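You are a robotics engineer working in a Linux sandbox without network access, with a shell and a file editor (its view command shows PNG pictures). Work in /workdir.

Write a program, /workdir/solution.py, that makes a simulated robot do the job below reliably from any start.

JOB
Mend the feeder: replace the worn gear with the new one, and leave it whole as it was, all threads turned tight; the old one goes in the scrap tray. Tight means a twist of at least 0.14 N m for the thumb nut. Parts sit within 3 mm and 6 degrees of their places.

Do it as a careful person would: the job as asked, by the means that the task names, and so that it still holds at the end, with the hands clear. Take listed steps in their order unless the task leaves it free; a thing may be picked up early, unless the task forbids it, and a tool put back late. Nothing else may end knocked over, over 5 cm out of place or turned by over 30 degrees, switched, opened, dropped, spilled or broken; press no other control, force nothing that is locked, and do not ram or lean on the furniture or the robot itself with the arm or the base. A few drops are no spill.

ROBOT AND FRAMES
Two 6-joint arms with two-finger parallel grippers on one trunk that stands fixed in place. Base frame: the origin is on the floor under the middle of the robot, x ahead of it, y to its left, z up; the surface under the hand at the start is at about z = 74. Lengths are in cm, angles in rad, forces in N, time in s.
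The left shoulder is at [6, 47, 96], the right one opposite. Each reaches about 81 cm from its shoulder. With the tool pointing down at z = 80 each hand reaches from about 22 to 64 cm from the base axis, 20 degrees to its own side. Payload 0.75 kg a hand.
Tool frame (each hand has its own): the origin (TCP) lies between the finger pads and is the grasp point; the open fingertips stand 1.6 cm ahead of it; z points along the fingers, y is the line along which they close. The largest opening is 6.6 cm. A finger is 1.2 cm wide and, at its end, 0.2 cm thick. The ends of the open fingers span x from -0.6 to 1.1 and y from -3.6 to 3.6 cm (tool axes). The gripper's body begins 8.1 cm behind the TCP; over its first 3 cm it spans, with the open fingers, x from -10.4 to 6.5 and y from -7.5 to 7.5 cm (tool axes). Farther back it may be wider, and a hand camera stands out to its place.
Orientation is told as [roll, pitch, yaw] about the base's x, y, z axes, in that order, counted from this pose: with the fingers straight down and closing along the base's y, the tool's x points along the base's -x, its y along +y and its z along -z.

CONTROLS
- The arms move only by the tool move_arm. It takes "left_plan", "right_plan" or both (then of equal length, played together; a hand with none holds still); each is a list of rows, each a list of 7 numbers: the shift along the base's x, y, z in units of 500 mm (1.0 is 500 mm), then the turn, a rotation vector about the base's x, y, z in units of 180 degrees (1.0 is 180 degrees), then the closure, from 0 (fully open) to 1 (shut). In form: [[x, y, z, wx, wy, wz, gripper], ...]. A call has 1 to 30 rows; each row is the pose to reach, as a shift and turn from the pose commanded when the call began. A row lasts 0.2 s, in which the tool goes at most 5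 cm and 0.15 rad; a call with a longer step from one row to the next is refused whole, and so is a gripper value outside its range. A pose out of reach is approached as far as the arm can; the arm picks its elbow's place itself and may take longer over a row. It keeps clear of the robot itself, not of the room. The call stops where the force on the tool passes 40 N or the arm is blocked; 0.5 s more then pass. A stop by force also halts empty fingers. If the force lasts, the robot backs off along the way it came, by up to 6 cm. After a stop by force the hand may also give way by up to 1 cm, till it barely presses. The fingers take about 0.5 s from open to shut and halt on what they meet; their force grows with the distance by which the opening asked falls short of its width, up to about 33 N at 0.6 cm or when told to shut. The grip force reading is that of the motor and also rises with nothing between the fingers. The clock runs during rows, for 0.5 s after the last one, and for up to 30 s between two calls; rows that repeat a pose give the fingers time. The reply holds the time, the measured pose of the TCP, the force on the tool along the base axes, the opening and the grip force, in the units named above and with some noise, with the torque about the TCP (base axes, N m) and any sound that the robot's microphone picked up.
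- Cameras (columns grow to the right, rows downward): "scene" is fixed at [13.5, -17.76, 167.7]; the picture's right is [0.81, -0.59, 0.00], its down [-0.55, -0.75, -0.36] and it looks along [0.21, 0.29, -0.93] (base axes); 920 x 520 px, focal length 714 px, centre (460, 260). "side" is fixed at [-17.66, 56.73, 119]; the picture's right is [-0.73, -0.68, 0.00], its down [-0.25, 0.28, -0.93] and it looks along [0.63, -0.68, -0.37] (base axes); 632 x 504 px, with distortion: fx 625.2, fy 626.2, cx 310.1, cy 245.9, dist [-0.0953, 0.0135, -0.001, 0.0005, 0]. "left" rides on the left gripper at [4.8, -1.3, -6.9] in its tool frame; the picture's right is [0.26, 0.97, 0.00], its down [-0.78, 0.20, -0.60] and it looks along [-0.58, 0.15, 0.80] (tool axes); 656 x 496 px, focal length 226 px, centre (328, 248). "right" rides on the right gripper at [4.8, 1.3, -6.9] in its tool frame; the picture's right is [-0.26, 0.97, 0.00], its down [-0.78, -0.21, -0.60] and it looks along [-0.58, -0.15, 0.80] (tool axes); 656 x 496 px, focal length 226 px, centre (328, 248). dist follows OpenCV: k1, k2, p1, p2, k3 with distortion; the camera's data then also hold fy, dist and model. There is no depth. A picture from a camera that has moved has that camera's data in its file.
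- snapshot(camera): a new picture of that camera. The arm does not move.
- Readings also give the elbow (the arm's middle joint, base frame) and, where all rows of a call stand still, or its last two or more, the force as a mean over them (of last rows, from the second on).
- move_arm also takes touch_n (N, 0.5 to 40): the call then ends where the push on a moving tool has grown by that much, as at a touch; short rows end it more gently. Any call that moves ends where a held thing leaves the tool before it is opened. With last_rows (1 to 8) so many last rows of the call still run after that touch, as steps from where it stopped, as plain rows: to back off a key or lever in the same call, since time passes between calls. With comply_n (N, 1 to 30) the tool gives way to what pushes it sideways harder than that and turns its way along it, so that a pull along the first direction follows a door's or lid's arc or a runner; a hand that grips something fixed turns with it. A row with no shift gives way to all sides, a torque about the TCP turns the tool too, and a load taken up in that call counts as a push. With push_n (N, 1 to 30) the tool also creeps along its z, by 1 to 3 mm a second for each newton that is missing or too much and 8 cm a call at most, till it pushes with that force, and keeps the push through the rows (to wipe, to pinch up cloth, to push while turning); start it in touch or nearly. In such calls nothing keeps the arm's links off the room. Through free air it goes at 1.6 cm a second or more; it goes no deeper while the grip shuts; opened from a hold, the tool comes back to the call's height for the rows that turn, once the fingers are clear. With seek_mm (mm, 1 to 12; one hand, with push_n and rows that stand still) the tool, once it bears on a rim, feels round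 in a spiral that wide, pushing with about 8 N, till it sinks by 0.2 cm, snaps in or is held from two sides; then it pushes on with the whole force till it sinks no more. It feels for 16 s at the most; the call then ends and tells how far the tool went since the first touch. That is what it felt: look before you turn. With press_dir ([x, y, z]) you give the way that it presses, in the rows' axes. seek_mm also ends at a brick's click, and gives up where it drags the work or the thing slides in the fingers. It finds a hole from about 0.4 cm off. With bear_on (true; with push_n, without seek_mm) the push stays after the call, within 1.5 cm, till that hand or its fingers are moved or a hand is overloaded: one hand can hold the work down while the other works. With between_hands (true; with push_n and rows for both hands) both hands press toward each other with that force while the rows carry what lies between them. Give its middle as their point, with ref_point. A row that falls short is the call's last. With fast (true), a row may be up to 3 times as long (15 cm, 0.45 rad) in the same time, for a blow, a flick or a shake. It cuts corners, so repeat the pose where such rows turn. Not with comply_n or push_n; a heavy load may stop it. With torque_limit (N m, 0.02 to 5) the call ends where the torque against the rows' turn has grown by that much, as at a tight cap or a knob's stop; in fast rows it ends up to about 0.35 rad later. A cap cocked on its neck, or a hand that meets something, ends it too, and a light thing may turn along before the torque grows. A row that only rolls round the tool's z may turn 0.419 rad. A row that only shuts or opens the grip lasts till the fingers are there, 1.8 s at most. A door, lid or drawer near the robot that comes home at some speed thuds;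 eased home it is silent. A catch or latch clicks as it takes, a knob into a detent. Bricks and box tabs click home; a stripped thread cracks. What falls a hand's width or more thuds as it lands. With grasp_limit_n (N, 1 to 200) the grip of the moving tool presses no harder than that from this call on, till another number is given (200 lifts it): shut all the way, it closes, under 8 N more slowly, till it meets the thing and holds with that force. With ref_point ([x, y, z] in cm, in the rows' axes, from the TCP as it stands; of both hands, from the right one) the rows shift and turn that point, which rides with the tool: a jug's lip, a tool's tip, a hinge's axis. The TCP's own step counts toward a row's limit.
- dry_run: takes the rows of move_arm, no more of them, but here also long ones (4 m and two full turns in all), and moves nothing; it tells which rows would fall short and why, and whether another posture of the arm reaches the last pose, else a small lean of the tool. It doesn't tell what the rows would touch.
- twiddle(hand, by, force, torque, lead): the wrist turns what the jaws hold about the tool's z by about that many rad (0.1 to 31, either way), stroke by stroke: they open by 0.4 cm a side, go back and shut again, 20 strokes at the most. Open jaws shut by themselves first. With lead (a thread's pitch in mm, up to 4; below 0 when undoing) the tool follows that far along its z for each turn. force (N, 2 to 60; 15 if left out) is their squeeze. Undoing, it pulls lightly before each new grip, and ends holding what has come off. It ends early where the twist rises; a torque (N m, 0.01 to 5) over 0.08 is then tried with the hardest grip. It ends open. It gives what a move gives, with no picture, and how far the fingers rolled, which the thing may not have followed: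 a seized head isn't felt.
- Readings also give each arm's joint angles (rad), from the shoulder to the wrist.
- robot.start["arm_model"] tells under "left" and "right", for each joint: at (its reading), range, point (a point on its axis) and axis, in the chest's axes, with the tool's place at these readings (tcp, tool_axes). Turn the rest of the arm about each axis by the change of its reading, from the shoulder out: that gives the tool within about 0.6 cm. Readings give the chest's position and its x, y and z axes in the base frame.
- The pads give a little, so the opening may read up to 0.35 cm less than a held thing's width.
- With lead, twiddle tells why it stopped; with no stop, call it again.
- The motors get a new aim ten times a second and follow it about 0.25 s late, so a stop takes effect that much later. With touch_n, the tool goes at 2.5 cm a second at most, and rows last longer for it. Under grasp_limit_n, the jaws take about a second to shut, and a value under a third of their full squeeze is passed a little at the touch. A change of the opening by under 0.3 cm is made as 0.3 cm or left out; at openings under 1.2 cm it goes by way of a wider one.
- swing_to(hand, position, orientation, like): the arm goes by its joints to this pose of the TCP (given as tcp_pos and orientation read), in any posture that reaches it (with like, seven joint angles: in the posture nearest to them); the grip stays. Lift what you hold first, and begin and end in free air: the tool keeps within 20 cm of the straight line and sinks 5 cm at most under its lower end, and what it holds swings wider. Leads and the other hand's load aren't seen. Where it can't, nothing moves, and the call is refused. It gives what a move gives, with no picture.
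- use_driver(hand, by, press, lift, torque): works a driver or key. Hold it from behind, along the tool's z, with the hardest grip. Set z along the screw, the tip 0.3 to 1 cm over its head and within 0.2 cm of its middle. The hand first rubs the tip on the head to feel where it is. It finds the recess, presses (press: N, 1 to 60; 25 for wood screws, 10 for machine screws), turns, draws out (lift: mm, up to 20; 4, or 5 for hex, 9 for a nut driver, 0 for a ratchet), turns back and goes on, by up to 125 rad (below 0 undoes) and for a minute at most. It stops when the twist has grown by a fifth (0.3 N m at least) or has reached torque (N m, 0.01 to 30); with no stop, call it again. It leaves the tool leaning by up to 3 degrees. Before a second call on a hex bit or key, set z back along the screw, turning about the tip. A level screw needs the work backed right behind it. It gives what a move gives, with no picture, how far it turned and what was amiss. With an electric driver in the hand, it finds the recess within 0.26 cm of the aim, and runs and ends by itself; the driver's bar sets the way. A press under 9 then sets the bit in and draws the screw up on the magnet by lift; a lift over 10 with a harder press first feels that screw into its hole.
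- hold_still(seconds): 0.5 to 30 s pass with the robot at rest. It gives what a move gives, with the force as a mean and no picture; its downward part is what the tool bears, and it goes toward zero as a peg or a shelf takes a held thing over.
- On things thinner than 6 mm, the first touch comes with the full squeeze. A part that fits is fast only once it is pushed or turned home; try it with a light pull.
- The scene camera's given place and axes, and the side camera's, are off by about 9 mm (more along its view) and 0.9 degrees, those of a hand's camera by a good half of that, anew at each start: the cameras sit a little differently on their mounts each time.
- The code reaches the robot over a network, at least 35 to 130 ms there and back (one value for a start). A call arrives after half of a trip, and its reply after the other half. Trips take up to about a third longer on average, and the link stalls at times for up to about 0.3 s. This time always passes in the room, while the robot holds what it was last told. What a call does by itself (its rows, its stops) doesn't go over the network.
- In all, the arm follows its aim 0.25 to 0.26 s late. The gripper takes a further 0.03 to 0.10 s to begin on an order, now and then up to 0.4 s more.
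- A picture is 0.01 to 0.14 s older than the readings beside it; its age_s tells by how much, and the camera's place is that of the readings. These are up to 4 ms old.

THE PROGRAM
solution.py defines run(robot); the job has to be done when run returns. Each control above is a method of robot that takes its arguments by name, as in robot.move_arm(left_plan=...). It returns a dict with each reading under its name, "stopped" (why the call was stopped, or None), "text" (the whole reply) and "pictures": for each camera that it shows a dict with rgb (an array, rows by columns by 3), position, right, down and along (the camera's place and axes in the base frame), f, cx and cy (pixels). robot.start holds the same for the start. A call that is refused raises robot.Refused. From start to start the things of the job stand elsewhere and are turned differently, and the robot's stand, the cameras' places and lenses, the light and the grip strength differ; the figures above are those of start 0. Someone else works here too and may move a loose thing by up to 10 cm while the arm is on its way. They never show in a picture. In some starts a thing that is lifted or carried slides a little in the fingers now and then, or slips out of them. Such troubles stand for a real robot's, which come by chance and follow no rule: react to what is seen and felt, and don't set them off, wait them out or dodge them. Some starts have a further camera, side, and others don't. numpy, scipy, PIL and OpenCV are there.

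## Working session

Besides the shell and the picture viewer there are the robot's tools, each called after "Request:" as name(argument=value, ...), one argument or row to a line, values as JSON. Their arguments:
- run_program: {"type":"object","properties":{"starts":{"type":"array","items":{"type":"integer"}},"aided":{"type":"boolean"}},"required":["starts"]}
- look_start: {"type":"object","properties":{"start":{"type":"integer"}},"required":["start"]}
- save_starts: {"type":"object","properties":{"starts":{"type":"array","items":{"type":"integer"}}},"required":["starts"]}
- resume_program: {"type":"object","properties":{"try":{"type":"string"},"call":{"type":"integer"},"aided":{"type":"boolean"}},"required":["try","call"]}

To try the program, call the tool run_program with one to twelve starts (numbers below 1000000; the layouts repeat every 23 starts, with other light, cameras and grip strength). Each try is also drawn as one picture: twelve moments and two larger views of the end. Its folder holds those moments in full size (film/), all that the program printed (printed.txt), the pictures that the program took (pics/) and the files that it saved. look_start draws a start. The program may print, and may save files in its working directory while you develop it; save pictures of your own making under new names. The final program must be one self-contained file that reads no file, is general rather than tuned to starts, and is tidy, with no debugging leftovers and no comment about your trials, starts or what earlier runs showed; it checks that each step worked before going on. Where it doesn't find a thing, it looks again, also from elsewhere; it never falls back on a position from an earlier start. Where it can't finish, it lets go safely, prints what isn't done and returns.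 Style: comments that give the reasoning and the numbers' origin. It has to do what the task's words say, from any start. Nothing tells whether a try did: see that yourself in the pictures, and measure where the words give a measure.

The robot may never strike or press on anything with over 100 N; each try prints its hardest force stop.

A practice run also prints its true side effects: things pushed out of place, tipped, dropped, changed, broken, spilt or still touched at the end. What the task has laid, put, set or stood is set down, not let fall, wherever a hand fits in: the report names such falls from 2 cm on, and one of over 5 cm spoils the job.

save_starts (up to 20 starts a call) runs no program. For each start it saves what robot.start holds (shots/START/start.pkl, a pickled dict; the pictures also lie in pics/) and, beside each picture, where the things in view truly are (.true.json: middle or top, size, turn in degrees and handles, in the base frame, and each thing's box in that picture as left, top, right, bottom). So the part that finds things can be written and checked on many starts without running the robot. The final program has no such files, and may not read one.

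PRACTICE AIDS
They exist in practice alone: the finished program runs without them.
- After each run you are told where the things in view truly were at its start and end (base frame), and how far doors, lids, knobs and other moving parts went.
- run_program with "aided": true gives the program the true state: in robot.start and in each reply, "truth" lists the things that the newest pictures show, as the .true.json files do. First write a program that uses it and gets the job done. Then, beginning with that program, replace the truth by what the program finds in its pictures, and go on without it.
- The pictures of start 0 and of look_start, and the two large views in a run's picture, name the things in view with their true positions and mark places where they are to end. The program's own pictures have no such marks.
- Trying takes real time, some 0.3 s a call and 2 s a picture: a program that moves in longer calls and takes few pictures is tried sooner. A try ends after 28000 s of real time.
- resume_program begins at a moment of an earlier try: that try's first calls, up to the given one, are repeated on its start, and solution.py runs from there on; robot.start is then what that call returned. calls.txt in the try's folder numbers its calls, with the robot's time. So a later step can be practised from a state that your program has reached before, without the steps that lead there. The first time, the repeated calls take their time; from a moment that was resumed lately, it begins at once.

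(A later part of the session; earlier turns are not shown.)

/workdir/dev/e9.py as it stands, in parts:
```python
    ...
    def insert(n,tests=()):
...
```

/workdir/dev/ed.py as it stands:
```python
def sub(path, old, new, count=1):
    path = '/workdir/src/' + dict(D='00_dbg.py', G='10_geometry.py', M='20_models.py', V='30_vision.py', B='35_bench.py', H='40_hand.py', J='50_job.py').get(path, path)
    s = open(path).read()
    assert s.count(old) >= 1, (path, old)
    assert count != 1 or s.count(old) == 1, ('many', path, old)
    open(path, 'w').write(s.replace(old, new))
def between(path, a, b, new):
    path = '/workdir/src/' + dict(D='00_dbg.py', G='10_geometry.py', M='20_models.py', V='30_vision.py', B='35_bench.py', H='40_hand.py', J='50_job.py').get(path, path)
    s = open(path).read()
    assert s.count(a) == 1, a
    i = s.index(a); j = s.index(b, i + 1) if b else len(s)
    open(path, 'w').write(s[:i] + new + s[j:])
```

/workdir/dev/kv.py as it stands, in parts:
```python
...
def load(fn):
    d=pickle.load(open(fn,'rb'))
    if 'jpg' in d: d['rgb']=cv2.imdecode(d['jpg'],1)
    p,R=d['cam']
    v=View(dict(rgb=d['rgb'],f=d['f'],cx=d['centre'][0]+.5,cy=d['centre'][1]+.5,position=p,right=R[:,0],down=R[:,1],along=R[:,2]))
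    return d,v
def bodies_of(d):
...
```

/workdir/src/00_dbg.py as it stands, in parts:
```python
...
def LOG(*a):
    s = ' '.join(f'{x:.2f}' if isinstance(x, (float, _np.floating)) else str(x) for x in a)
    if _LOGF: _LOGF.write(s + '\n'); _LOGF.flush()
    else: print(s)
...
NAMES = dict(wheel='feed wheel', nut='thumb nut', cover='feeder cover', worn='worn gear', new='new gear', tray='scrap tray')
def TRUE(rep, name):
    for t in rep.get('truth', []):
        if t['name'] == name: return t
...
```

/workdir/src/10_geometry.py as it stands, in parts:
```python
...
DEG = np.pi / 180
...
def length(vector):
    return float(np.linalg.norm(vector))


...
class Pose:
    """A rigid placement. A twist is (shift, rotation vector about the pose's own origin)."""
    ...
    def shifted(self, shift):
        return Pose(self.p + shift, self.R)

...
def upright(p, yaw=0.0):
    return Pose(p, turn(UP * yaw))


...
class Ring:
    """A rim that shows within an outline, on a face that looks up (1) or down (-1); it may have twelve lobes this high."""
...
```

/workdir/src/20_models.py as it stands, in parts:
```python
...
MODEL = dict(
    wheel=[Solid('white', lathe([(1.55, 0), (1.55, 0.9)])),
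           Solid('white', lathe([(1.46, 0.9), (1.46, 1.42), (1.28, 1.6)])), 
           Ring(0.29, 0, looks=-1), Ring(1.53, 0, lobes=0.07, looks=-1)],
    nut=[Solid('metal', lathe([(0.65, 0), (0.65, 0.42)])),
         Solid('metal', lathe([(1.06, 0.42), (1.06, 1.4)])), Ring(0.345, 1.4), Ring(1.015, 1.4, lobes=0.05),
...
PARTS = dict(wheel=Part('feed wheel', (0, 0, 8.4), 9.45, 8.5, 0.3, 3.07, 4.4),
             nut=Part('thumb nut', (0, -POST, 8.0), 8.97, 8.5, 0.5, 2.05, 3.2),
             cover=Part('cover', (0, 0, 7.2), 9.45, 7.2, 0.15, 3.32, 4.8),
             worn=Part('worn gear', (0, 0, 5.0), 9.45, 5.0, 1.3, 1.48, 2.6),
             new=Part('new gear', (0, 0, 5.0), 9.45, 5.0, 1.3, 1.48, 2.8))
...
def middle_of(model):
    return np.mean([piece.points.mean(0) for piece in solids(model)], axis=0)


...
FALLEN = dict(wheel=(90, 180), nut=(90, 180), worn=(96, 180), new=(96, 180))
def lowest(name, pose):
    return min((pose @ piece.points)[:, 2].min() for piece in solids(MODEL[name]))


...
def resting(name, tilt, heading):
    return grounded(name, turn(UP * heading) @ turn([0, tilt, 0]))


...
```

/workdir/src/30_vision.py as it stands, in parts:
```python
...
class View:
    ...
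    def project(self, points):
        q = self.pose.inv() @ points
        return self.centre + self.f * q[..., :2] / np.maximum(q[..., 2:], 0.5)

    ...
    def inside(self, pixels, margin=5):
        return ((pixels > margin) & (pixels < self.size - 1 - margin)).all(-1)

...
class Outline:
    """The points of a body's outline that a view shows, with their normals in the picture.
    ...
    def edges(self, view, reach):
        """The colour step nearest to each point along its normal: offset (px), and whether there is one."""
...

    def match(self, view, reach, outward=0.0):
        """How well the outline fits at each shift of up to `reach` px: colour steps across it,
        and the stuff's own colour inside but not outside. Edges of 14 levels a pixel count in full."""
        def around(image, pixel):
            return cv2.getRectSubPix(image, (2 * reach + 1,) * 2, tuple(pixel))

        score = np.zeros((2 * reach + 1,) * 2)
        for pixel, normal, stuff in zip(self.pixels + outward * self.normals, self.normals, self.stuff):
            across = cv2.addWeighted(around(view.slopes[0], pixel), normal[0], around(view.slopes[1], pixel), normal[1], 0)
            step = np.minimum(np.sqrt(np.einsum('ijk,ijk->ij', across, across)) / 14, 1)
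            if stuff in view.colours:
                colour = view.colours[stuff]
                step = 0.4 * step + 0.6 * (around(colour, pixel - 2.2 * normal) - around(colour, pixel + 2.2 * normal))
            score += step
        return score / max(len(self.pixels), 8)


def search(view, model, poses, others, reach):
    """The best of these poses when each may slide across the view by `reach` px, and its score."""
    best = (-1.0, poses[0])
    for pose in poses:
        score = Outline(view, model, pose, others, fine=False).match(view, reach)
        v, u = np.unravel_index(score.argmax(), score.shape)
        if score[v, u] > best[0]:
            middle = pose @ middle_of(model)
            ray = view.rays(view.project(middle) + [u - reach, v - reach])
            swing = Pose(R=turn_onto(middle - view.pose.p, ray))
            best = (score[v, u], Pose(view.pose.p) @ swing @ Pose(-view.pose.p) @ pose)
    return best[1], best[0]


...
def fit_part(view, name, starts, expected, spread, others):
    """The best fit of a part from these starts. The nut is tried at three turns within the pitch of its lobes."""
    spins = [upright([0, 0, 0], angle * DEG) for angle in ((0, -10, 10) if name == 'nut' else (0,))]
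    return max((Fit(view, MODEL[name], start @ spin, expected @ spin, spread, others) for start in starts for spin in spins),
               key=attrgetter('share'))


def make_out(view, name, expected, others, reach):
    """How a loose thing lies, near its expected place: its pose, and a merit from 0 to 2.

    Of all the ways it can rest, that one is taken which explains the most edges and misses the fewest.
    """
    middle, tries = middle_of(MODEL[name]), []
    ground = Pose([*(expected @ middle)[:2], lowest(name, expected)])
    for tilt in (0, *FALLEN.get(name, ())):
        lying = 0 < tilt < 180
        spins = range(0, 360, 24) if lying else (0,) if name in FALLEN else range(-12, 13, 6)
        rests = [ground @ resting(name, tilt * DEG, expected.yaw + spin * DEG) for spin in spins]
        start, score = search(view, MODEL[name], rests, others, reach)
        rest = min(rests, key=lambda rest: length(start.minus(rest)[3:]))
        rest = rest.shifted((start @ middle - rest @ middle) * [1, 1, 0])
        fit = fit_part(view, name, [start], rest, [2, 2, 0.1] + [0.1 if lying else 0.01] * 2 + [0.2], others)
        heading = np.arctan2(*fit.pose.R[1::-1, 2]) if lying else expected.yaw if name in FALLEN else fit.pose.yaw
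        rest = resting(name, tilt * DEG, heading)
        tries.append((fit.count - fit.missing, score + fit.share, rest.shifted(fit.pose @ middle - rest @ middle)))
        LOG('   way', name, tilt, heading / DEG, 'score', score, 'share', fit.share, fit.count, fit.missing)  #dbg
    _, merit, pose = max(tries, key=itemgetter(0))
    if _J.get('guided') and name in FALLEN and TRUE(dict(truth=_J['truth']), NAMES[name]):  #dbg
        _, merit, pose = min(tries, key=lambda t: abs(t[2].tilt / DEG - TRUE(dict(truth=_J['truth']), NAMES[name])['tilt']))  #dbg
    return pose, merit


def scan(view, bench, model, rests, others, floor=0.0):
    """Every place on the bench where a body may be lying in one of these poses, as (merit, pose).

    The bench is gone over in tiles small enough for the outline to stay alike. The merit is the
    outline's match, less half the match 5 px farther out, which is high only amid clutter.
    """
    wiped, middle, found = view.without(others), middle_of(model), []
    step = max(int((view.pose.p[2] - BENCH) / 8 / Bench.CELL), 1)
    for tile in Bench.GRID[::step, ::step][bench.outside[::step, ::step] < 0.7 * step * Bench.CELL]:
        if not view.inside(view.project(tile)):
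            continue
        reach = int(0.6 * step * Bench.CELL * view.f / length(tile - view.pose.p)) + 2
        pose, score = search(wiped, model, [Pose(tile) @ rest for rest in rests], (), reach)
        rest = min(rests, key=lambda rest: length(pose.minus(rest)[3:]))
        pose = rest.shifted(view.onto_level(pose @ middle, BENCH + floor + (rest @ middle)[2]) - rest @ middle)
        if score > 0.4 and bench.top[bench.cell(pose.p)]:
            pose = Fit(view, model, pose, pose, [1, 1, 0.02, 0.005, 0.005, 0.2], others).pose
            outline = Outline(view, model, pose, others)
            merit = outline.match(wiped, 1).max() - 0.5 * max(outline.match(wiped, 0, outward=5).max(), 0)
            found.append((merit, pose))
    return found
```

```bash
cd /workdir; cd dev; cat > e3.py <<'E'
from ed import sub, between
between('V', "    def match(self, view", "def search(", '''    def match(self, view, reach, outward=0.0, strict=0.0):
        """How well the outline fits at each shift of up to `reach` px: colour steps across it, and the stuff's
        own colour inside but not outside. Edges of 14 levels a pixel count in full; if `strict`, those that
        cross the outline count against it, so that a busy surface scores no more than a plain one."""
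        def around(image, pixel):
            return cv2.getRectSubPix(image, (2 * reach + 1,) * 2, tuple(pixel))

        def strength(slopes, way):
            slope = cv2.addWeighted(slopes[0], way[0], slopes[1], way[1], 0)
            return np.sqrt(np.einsum('ijk,ijk->ij', slope, slope)) / 14

        score = np.zeros((2 * reach + 1,) * 2)
        for pixel, normal, stuff in zip(self.pixels + outward * self.normals, self.normals, self.stuff):
            slopes = [around(slope, pixel) for slope in view.slopes]
            step = strength(slopes, normal)
            if strict:
                along = strength(slopes, normal[::-1] * [1, -1])
                step = (step - strict * along) / np.maximum(np.hypot(step, along), 1)
            step = np.minimum(step, 1)
            if stuff in view.colours:
                colour = view.colours[stuff]
                step = 0.4 * step + 0.6 * (around(colour, pixel - 2.2 * normal) - around(colour, pixel + 2.2 * normal))
            score += step
        return score / max(len(self.pixels), 8)


''')
sub('V', "def search(view, model, poses, others, reach):", "def search(view, model, poses, others, reach, strict=0.0):")
sub('V', "others, fine=False).match(view, reach)", "others, fine=False).match(view, reach, strict=strict)")
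sub('V', """The nut is tried at three turns within the pitch of its lobes.\"\"\"
    spins = [upright([0, 0, 0], angle * DEG) for angle in ((0, -10, 10) if name == 'nut' else (0,))]""",
"""Lobes are tried at three turns within their pitch.\"\"\"
    lobed = name == 'nut' or name == 'wheel' and expected.tilt > 1
    spins = [upright([0, 0, 0], angle * DEG) for angle in ((0, -10, 10) if lobed else (0,))]""")
between('V', "def make_out(", "def scan(", '''def make_out(view, name, expected, others, reach):
    """How a loose thing lies, near its expected place: its pose, and how well that matches."""
    model, middle, tries = MODEL[name], middle_of(MODEL[name]), []
    ground = Pose([*(expected @ middle)[:2], lowest(name, expected)])
    for tilt in (0, *FALLEN.get(name, ())):
        lying = 0 < tilt < 180
        spins = range(0, 360, 20) if lying else (0,) if name in FALLEN else range(-12, 13, 6)
        rests = [ground @ resting(name, tilt * DEG, expected.yaw + spin * DEG) for spin in spins]
        found = [(*search(view, model, [rest], others, reach, strict=1), rest) for rest in rests]
        for start, score, rest in sorted(found, key=itemgetter(1))[-4:]:
            rest = rest.shifted((start @ middle - rest @ middle) * [1, 1, 0])
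            fit = fit_part(view, name, [start], rest, [2, 2, 0.1] + [0.1 if lying else 0.01] * 2 + [0.2], others)
            heading = np.arctan2(*fit.pose.R[1::-1, 2]) if lying else expected.yaw if name in FALLEN else fit.pose.yaw
            rest = resting(name, tilt * DEG, heading)
            outline = Outline(view, model, fit.pose, others)
            match = outline.match(view, 0, strict=1).max()
            tries.append((fit.count - fit.missing, score + fit.share, rest.shifted(fit.pose @ middle - rest @ middle)))
            LOG('   way', name, tilt, heading / DEG, score, fit.share, len(outline.points), match, outline.match(view, 0, strict=0.5).max(), outline.match(view, 0).max(), fit.pose @ middle, fit.pose.tilt / DEG)  #dbg
    _, merit, pose = max(tries, key=itemgetter(0))
    if _J.get('guided') and name in FALLEN and TRUE(dict(truth=_J['truth']), NAMES[name]):  #dbg
        _, merit, pose = min(tries, key=lambda t: abs(t[2].tilt / DEG - TRUE(dict(truth=_J['truth']), NAMES[name])['tilt']))  #dbg
    return pose, merit


''')
E
python3 e3.py; cat > c1.py <<'E'
"""c1.py out globs: features of make_out on stored pictures; also at a place where the part is not"""
import sys, os; sys.path.insert(0,'/workdir/dev')
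args=sys.argv[1:]
import kv; from kv import *
from multiprocessing import Pool
def one(fn, neg=False):
    d,v=load(fn)
    tag=os.path.basename(fn)[5:-4]; name=tag.split('_')[0]
    if name not in PARTS or d.get('held') or name in d['on'] or not d.get('truth'): return
    t=TRUE(d,NAMES[name])
    if not t: return
    F=Pose(*d['F']); c=np.array(t['centre'])
    cov=[x for x in pickle.load(open(glob.glob(os.path.dirname(fn)+'/k001*')[0],'rb'))['truth'] if x['name']=='feed wheel']
    if not cov: return
    cov=cov[0]['centre']; c=c+F.p-[round(cov[0]),round(cov[1]),74]
    half=dict(wheel=.8,nut=.69,worn=.99,new=.99,cover=.4)[name] if t['tilt']<30 or t['tilt']>150 else dict(wheel=1.55,nut=1.06,worn=1,new=1,cover=1.7)[name]
    ground=74+(0.4 if c[2]-half>74.25 else 0)
    if c[2]-half>75 or not v.inside(v.project(c),30) or length(c-v.pose.p)>20: return
    d['loose'].pop(name,None)
    rows=[]; kv.LOG=lambda *a: rows.append(a)
    yaw=(t['yaw']+90)*DEG if name=='cover' else 0.0
    if neg:
        rng=np.random.default_rng(abs(hash(fn))%9999)
        other=rng.choice([n for n in PARTS if n!=name])
        if rng.random()<0.5:
            d['loose'][name]=(c-[0,0,half],upright([0,0,0],yaw).R); a=rng.random()*7; c=c+5*np.array([np.cos(a),np.sin(a),0]); other=name
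            if not v.inside(v.project(c),40): return
            was='empty'
        else: was=name; d['loose'].pop(other,None)
        name=other; t=dict(tilt=was)
    pose,merit=make_out(v,name,upright([c[0]+.3,c[1]-.3,ground],yaw),bodies_of(d),30)
    return fn,name,t['tilt'],pose.tilt/DEG,merit,pose@middle_of(MODEL[name])-c,[r[2:] for r in rows],c
def other(fn): return one(fn,True)
if __name__=='__main__':
    fs=[f for g in args[1:] for f in sorted(glob.glob(g)) if f.endswith(('_a.pkl','_b.pkl','_left.pkl','_look.pkl'))]
    with Pool(2) as p: res=[r for r in p.map(one,fs,8) if r]; neg=[r for r in p.map(other,fs[::2],8) if r]
    pickle.dump((res,neg),open(args[0],'wb')); print(len(res),len(neg))
E
cd ..; export OMP_NUM_THREADS=1; time python3 dev/c1.py /tmp/c1.pkl 'runs/02[567]*/k*'
```

```text
335 167
real	1m36.026s
user	3m4.046s
sys	0m5.577s
```

```bash
cd /workdir; cat > dev/c3.py <<'E'
import pickle, numpy as np, sys
res,neg=pickle.load(open('/tmp/c1.pkl','rb'))
# row: tilt, heading, score, share, N, m1, m.5, m0, middle, fitted tilt
F={'cnt':lambda r:r[4]*(2*r[3]-1),'m1':lambda r:r[5],'m.5':lambda r:r[6],'m1+sh':lambda r:r[5]+r[3],'m1+.5sh':lambda r:r[5]+.5*r[3]}
for k in (0.2,0.3,0.4): F[f'N(m1-{k})']=lambda r,k=k:r[4]*(r[5]-k)
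F['sqN m1']=lambda r:np.sqrt(r[4])*r[5]
F['N^.25 m1']=lambda r:r[4]**.25*r[5]
for k in (0.6,0.8,1.0): F[f'sqN(m1+sh-{k})']=lambda r,k=k:np.sqrt(r[4])*(r[5]+r[3]-k)
for k in (0.9,1.0,1.1): F[f'N(m1+sh-{k})']=lambda r,k=k:r[4]*(r[5]+r[3]-k)
for key,f in F.items():
    bad={}
    for fn,name,t,est,merit,err,rows,c in res:
        if name=='cover': continue
        b=max(rows,key=f)
        if abs(b[0]-t)>20: bad[name,round(t/90)*90,b[0]]=bad.get((name,round(t/90)*90,b[0]),0)+1
    print(key,sum(bad.values()),bad)
from collections import Counter
print(Counter((r[1],round(r[2]/90)*90) for r in res))
E
python3 dev/c3.py
```

```text
cnt 39 {('wheel', 0, 180): 32, ('nut', 0, 90): 1, ('nut', 90, 0): 1, ('nut', 90, 180): 5}
m1 8 {('wheel', 0, 180): 3, ('nut', 0, 90): 1, ('wheel', 0, 90): 1, ('worn', 0, 180): 1, ('nut', 180, 0): 1, ('nut', 90, 180): 1}
m.5 7 {('nut', 0, 90): 1, ('nut', 180, 0): 3, ('wheel', 0, 180): 1, ('wheel', 0, 90): 1, ('nut', 90, 180): 1}
m1+sh 4 {('nut', 0, 90): 1, ('nut', 180, 0): 1, ('wheel', 0, 90): 1, ('wheel', 0, 180): 1}
m1+.5sh 5 {('nut', 0, 90): 1, ('nut', 180, 0): 1, ('wheel', 0, 180): 2, ('wheel', 0, 90): 1}
N(m1-0.2) 66 {('wheel', 0, 180): 53, ('nut', 0, 90): 4, ('nut', 0, 180): 6, ('worn', 0, 180): 2, ('nut', 90, 180): 1}
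N(m1-0.3) 56 {('wheel', 0, 180): 53, ('nut', 0, 180): 1, ('worn', 0, 180): 1, ('nut', 90, 180): 1}
N(m1-0.4) 41 {('wheel', 0, 180): 37, ('wheel', 0, 90): 1, ('worn', 0, 180): 1, ('nut', 180, 0): 1, ('nut', 90, 180): 1}
sqN m1 66 {('wheel', 0, 180): 53, ('nut', 0, 90): 5, ('nut', 0, 180): 5, ('worn', 0, 180): 1, ('nut', 90, 180): 2}
N^.25 m1 39 {('wheel', 0, 180): 35, ('nut', 0, 90): 2, ('worn', 0, 180): 1, ('nut', 90, 180): 1}
sqN(m1+sh-0.6) 34 {('wheel', 0, 180): 33, ('nut', 90, 180): 1}
sqN(m1+sh-0.8) 18 {('wheel', 0, 180): 18}
sqN(m1+sh-1.0) 4 {('wheel', 0, 180): 3, ('wheel', 0, 90): 1}
N(m1+sh-0.9) 35 {('wheel', 0, 180): 35}
N(m1+sh-1.0) 19 {('wheel', 0, 180): 19}
N(m1+sh-1.1) 6 {('wheel', 0, 180): 5, ('wheel', 0, 90): 1}
Counter({('nut', 0): 74, ('wheel', 0): 53, ('cover', 0): 52, ('new', 0): 52, ('worn', 0): 27, ('worn', 90): 22, ('new', 90): 21, ('nut', 90): 21, ('worn', 180): 6, ('nut', 180): 5, ('wheel', 180): 2})
```

```bash
cd /workdir; cd dev; python3 - <<'E'
from ed import sub, between
sub('M', "\n           Ring(0.29, 0, looks=-1), Ring(1.53, 0, lobes=0.07, looks=-1)],", "Ring(1.46, 1.42),\n           Ring(1.53, 0, lobes=0.07, looks=-1)] + 3 * [Ring(0.29, 0, looks=-1)],   # the bore tells most, so it counts thrice")
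E
cd ..; export OMP_NUM_THREADS=1; cp /tmp/c1.pkl /tmp/c1a.pkl; python3 dev/c1.py /tmp/c1.pkl 'runs/02[4567]*/k*'; python3 dev/c3.py | tail -9; cat > dev/c4.py <<'E'
import pickle, numpy as np, sys
np.set_printoptions(precision=2,suppress=True,linewidth=200)
res,neg=pickle.load(open('/tmp/c1.pkl','rb'))
f=lambda r:np.sqrt(r[4])*(r[5]+r[3]-0.9); m=lambda r:r[5]+r[3]
for name in ('wheel','nut','worn','new','cover'):
    for T in (0,90,180):
        R=[r for r in res if r[1]==name and round(r[2]/90)*90==T]
        if not R: continue
        own=[max([x for x in r[6] if abs(x[0]-T)<20],key=f,default=None) for r in R]
        if own[0] is None: continue
        riv=[max([f(x) for x in r[6] if abs(x[0]-T)>=20],default=0) for r in R]
        err=np.array([o[8]-r[7] for o,r in zip(own,R)])
        print(name,T,len(R),'m lowest',np.sort([m(o) for o in own])[:4],'margin',np.sort([f(o)-x for o,x in zip(own,riv)])[:4],'err',err.mean(0),err.std(0))
    for kind in ('empty','other'):
        R=[r for r in neg if r[1]==name and (r[2]=='empty')==(kind=='empty')]
        v=sorted([(round(m(max(r[6],key=f)),2),r[2],max(r[6],key=f)[0]) for r in R])[::-1][:5]
        print('   neg',kind,len(R),[f'{a:.2f} {b} as {c}' for a,b,c in v])
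E
python3 dev/c4.py
```

```text
488 243
sqN m1 19 {('worn', 0, 96): 1, ('nut', 0, 180): 6, ('nut', 0, 90): 7, ('worn', 0, 180): 2, ('nut', 90, 180): 2, ('wheel', 0, 90): 1}
N^.25 m1 6 {('worn', 0, 96): 1, ('nut', 0, 90): 2, ('worn', 0, 180): 1, ('nut', 90, 180): 1, ('wheel', 0, 90): 1}
sqN(m1+sh-0.6) 3 {('worn', 0, 96): 1, ('nut', 90, 180): 1, ('wheel', 0, 90): 1}
sqN(m1+sh-0.8) 2 {('worn', 0, 96): 1, ('wheel', 0, 90): 1}
sqN(m1+sh-1.0) 2 {('worn', 0, 96): 1, ('wheel', 0, 90): 1}
N(m1+sh-0.9) 2 {('worn', 0, 96): 1, ('wheel', 0, 90): 1}
N(m1+sh-1.0) 2 {('worn', 0, 96): 1, ('wheel', 0, 90): 1}
N(m1+sh-1.1) 2 {('worn', 0, 96): 1, ('wheel', 0, 90): 1}
Counter({('nut', 0): 107, ('cover', 0): 87, ('wheel', 0): 84, ('new', 0): 82, ('worn', 0): 51, ('worn', 90): 22, ('new', 90): 21, ('nut', 90): 21, ('worn', 180): 6, ('nut', 180): 5, ('wheel', 180): 2})
wheel 0 84 m lowest [1.25 1.25 1.31 1.33] margin [-0.08  1.74  2.99  3.34] err [-0.03  0.03  0.01] [0.08 0.11 0.05]
wheel 180 2 m lowest [1.44 1.63] margin [6.61 7.09] err [ 0.08  0.1  -0.24] [0.03 0.05 0.14]
   neg empty 27 ['0.94 empty as 90', '0.93 empty as 90', '0.81 empty as 90', '0.76 empty as 90', '0.70 empty as 90']
   neg other 24 ['0.98 nut as 90', '0.94 cover as 90', '0.89 worn as 90', '0.88 new as 90', '0.87 new as 90']
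nut 0 107 m lowest [0.   1.16 1.22 1.24] margin [0.   2.11 2.46 2.48] err [-0.04  0.07 -0.16] [0.25 0.19 0.04]
nut 90 21 m lowest [0.7  0.73 0.75 0.79] margin [0.26 0.53 0.72 0.78] err [-0.01 -0.28 -0.04] [0.2  0.3  0.04]
nut 180 5 m lowest [1.09 1.5  1.73 1.73] margin [0.51 1.16 2.47 3.67] err [-0.17 -0.04  0.1 ] [0.16 0.05 0.07]
   neg empty 28 ['1.28 empty as 90', '1.19 empty as 90', '1.03 empty as 180', '1.02 empty as 90', '0.99 empty as 90']
   neg other 28 ['1.20 new as 90', '1.18 worn as 90', '1.12 worn as 90', '1.12 new as 90', '1.11 worn as 90']
worn 0 51 m lowest [1.48 1.49 1.5  1.53] margin [-0.17  0.25  0.35  0.88] err [-0.11 -0.03 -0.09] [0.25 0.19 0.03]
worn 90 22 m lowest [1.06 1.09 1.45 1.47] margin [1.21 1.37 2.45 2.94] err [-0.28  0.01  0.01] [0.26 0.09 0.08]
worn 180 6 m lowest [1.49 1.52 1.55 1.6 ] margin [2.88 3.32 3.39 3.45] err [0.08 0.17 0.09] [0.05 0.04 0.03]
   neg empty 22 ['0.97 empty as 96', '0.65 empty as 96', '0.61 empty as 180', '0.57 empty as 96', '0.49 empty as 96']
   neg other 26 ['1.86 new as 0', '1.86 new as 0', '1.82 new as 0', '1.81 new as 0', '1.58 new as 96']
new 0 82 m lowest [1.55 1.56 1.6  1.61] margin [2.69 3.49 3.55 3.63] err [-0.03  0.03  0.08] [0.15 0.16 0.05]
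new 90 21 m lowest [1.3  1.54 1.55 1.57] margin [3.45 3.83 4.26 4.33] err [0.06 0.14 0.04] [0.07 0.06 0.07]
   neg empty 23 ['0.78 empty as 180', '0.67 empty as 96', '0.66 empty as 96', '0.66 empty as 96', '0.61 empty as 96']
   neg other 24 ['1.30 worn as 0', '1.21 nut as 180', '1.14 nut as 180', '1.13 nut as 180', '1.09 worn as 96']
cover 0 87 m lowest [0.89 1.06 1.11 1.12] margin [-0.21  2.29  2.74  2.81] err [ 0.01  0.09 -0.06] [0.16 0.11 0.19]
   neg empty 23 ['0.81 empty as 0', '0.60 empty as 0', '0.58 empty as 0', '0.57 empty as 0', '0.54 empty as 0']
   neg other 18 ['0.37 new as 0', '0.36 nut as 0', '0.36 nut as 0', '0.34 new as 0', '0.30 new as 0']
```

```bash
cd /workdir; cat > dev/c5.py <<'E'
import pickle, numpy as np, sys
np.set_printoptions(precision=2,suppress=True,linewidth=200)
res,neg=pickle.load(open('/tmp/c1.pkl','rb'))
f=lambda r:np.sqrt(r[4])*(r[5]+r[3]-0.9); m=lambda r:r[5]+r[3]
out=[]
for r in res:
    own=max([x for x in r[6] if abs(x[0]-r[2])<20],key=f,default=None)
    if own is None: continue
    riv=max([f(x) for x in r[6] if abs(x[0]-r[2])>=20],default=-9)
    if m(own)<1.2 or f(own)-riv<1:
        print(r[0][5:-4].replace('_start',' '),r[2],f'm {m(own):.2f} sh {own[3]:.2f} N {own[4]} f {f(own):.1f} riv {riv:.1f}',(own[8]-r[7]).round(1), f'tilt {own[9]:.0f}'); out.append(r[0])
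open('/tmp/bad.txt','w').write(' '.join(out))
E
python3 dev/c5.py; cat > dev/c2.py <<'E'
"""c2.py out cols half files: zoom on the part with the best fit of the true class"""
import sys, os; sys.path.insert(0,'/workdir/dev')
args=sys.argv[1:]
import kv, c1; from kv import *
ims=[]; half=int(args[2]); S=3
for fn in args[3:]:
    fits=[]; real=kv.fit_part
    def spy(*a): fits.append(real(*a)); return fits[-1]
    kv.fit_part=spy; r=c1.one(fn); kv.fit_part=real
    d,v=load(fn); name=r[1]
    fit=max(zip(r[6],fits),key=lambda e:np.sqrt(e[0][4])*(e[0][5]+e[0][3]-0.9)-99*(abs(e[0][0]-r[2])>20))[1]
    d['loose'].pop(name,None)
    u=v.project(fit.pose@middle_of(MODEL[name])).round().astype(int)-half
    im=cv2.resize(np.pad(d['rgb'],((99,99),(99,99),(0,0)))[99+u[1]:99+u[1]+2*half,99+u[0]:99+u[0]+2*half],None,fx=S,fy=S,interpolation=cv2.INTER_CUBIC)
    o=Outline(v,MODEL[name],fit.pose,bodies_of(d))
    if len(o.pixels):
        off,there=o.edges(v,1.5)
        for p,g in zip(o.pixels,there&(abs(off)<1)): cv2.circle(im,tuple(np.round((p+.5-u)*S-.5).astype(int).tolist()),1,(0,255,0) if g else (255,0,0),-1)
    cv2.putText(im,fn.split('start')[1][:-4]+f' {fit.share:.2f}',(4,14),0,0.45,(255,255,0),1); ims.append(im)
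c=int(args[1])
while len(ims)%c: ims.append(ims[0]*0)
cv2.imwrite(args[0],np.vstack([np.hstack(ims[i:i+c]) for i in range(0,len(ims),c)])[...,::-1])
E
python3 dev/c2.py v/t8.png 6 45 $(cat /tmp/bad.txt)
```

```text
024 1018/k021_worn_a 0 m 1.82 sh 1.00 N 8 f 2.6 riv 2.8 [-0.1 -0.5 -0.1] tilt 0
024 1025/k025_worn_left 0 m 1.67 sh 0.94 N 48 f 5.4 riv 4.4 [ 0.   0.  -0.1] tilt 0
024 1030/k022_worn_a 0 m 1.59 sh 0.85 N 39 f 4.3 riv 4.1 [ 0.2 -0.1 -0.1] tilt 0
024 1031/k032_nut_a 0 m 1.16 sh 0.81 N 47 f 1.8 riv -0.3 [-0.1 -0.  -0.2] tilt 0
025 1038/k019_worn_left 0 m 1.53 sh 0.79 N 42 f 4.1 riv 3.1 [ 0.1 -0.1 -0.1] tilt 0
025 1042/k039_nut_a 0 m 0.00 sh 0.00 N 0 f -0.0 riv -0.0 [-2.3  1.7 -0.1] tilt 0
026 1047/k044_nut_look 90 m 1.18 sh 0.84 N 68 f 2.3 riv -1.3 [-0.1 -0.1 -0. ] tilt 89
026 1047/k045_nut_look 90 m 1.16 sh 0.76 N 108 f 2.7 riv -0.1 [ 0.  -0.  -0.1] tilt 91
026 1047/k057_worn_a 0 m 1.80 sh 1.00 N 37 f 5.5 riv 4.6 [ 0.   0.1 -0. ] tilt 0
026 1047/k066_worn_a 103 m 1.09 sh 0.58 N 66 f 1.6 riv 0.4 [ 0.  -0.1  0.2] tilt 93
026 1047/k067_worn_b 103 m 1.06 sh 0.59 N 70 f 1.4 riv -1.1 [-0.1 -0.3  0.2] tilt 97
026 1047/k081_worn_left 0 m 1.69 sh 0.97 N 30 f 4.3 riv 4.0 [ 0.1  0.2 -0. ] tilt 0
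027 1050/k034_nut_a 180 m 1.09 sh 0.72 N 80 f 1.7 riv 1.2 [-0.  -0.1  0.2] tilt 180
027 1050/k038_nut_left 90 m 0.87 sh 0.59 N 82 f -0.3 riv -1.7 [0.1 0.2 0.1] tilt 82
027 1050/k040_nut_a 90 m 1.12 sh 0.77 N 74 f 1.9 riv 0.5 [-0.1 -0.1 -0.1] tilt 89
027 1050/k042_nut_a 90 m 0.70 sh 0.50 N 48 f -1.4 riv -1.7 [ 0.3 -0.3 -0.1] tilt 92
027 1050/k043_nut_a 90 m 0.91 sh 0.53 N 45 f 0.0 riv -2.0 [ 0.2 -0.7 -0. ] tilt 90
027 1050/k044_nut_b 90 m 0.75 sh 0.47 N 55 f -1.1 riv -3.3 [-0.4 -0.8 -0.1] tilt 96
027 1050/k046_nut_a 90 m 1.05 sh 0.70 N 63 f 1.2 riv -0.0 [-0.4 -0.4  0. ] tilt 82
027 1050/k048_nut_a 90 m 0.73 sh 0.49 N 46 f -1.2 riv -1.7 [ 0.  -0.7 -0. ] tilt 88
027 1050/k050_nut_b 90 m 0.82 sh 0.52 N 55 f -0.6 riv -2.3 [-0.2 -0.5 -0.1] tilt 96
027 1050/k052_nut_a 90 m 1.12 sh 0.75 N 74 f 1.9 riv -0.8 [ 0.1 -0.2 -0.1] tilt 90
027 1050/k054_nut_a 90 m 0.81 sh 0.49 N 47 f -0.6 riv -1.7 [ 0.  -0.7 -0. ] tilt 88
027 1050/k056_nut_b 90 m 0.85 sh 0.51 N 55 f -0.3 riv -1.6 [-0.  -0.5 -0. ] tilt 89
027 1050/k058_nut_a 90 m 1.04 sh 0.69 N 74 f 1.2 riv -1.6 [ 0.  -0.1 -0. ] tilt 88
027 1050/k060_nut_a 90 m 0.79 sh 0.52 N 48 f -0.8 riv -1.6 [ 0.3 -0.4 -0. ] tilt 91
027 1050/k061_nut_a 90 m 0.88 sh 0.52 N 45 f -0.2 riv -0.9 [ 0.3 -0.5 -0. ] tilt 89
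027 1050/k062_nut_b 90 m 0.81 sh 0.59 N 57 f -0.7 riv -3.1 [ 0.1 -0.  -0. ] tilt 85
027 1053/k042_cover_a 12 m 1.12 sh 0.55 N 161 f 2.8 riv -9.0 [-0.1  0.  -0.5] tilt 0
027 1053/k043_cover_b 12 m 1.06 sh 0.53 N 207 f 2.3 riv -9.0 [-0.1 -0.  -0.6] tilt 1
027 1053/k052_cover_a 12 m 1.11 sh 0.54 N 165 f 2.7 riv -9.0 [-0.1  0.  -0.5] tilt 0
027 1053/k053_cover_b 12 m 0.89 sh 0.43 N 205 f -0.2 riv -9.0 [ 0.2  0.  -0.7] tilt 1
027 1053/k076_wheel_b 0 m 1.25 sh 0.70 N 114 f 3.8 riv 3.8 [-0.1  0.  -0. ] tilt 0
```

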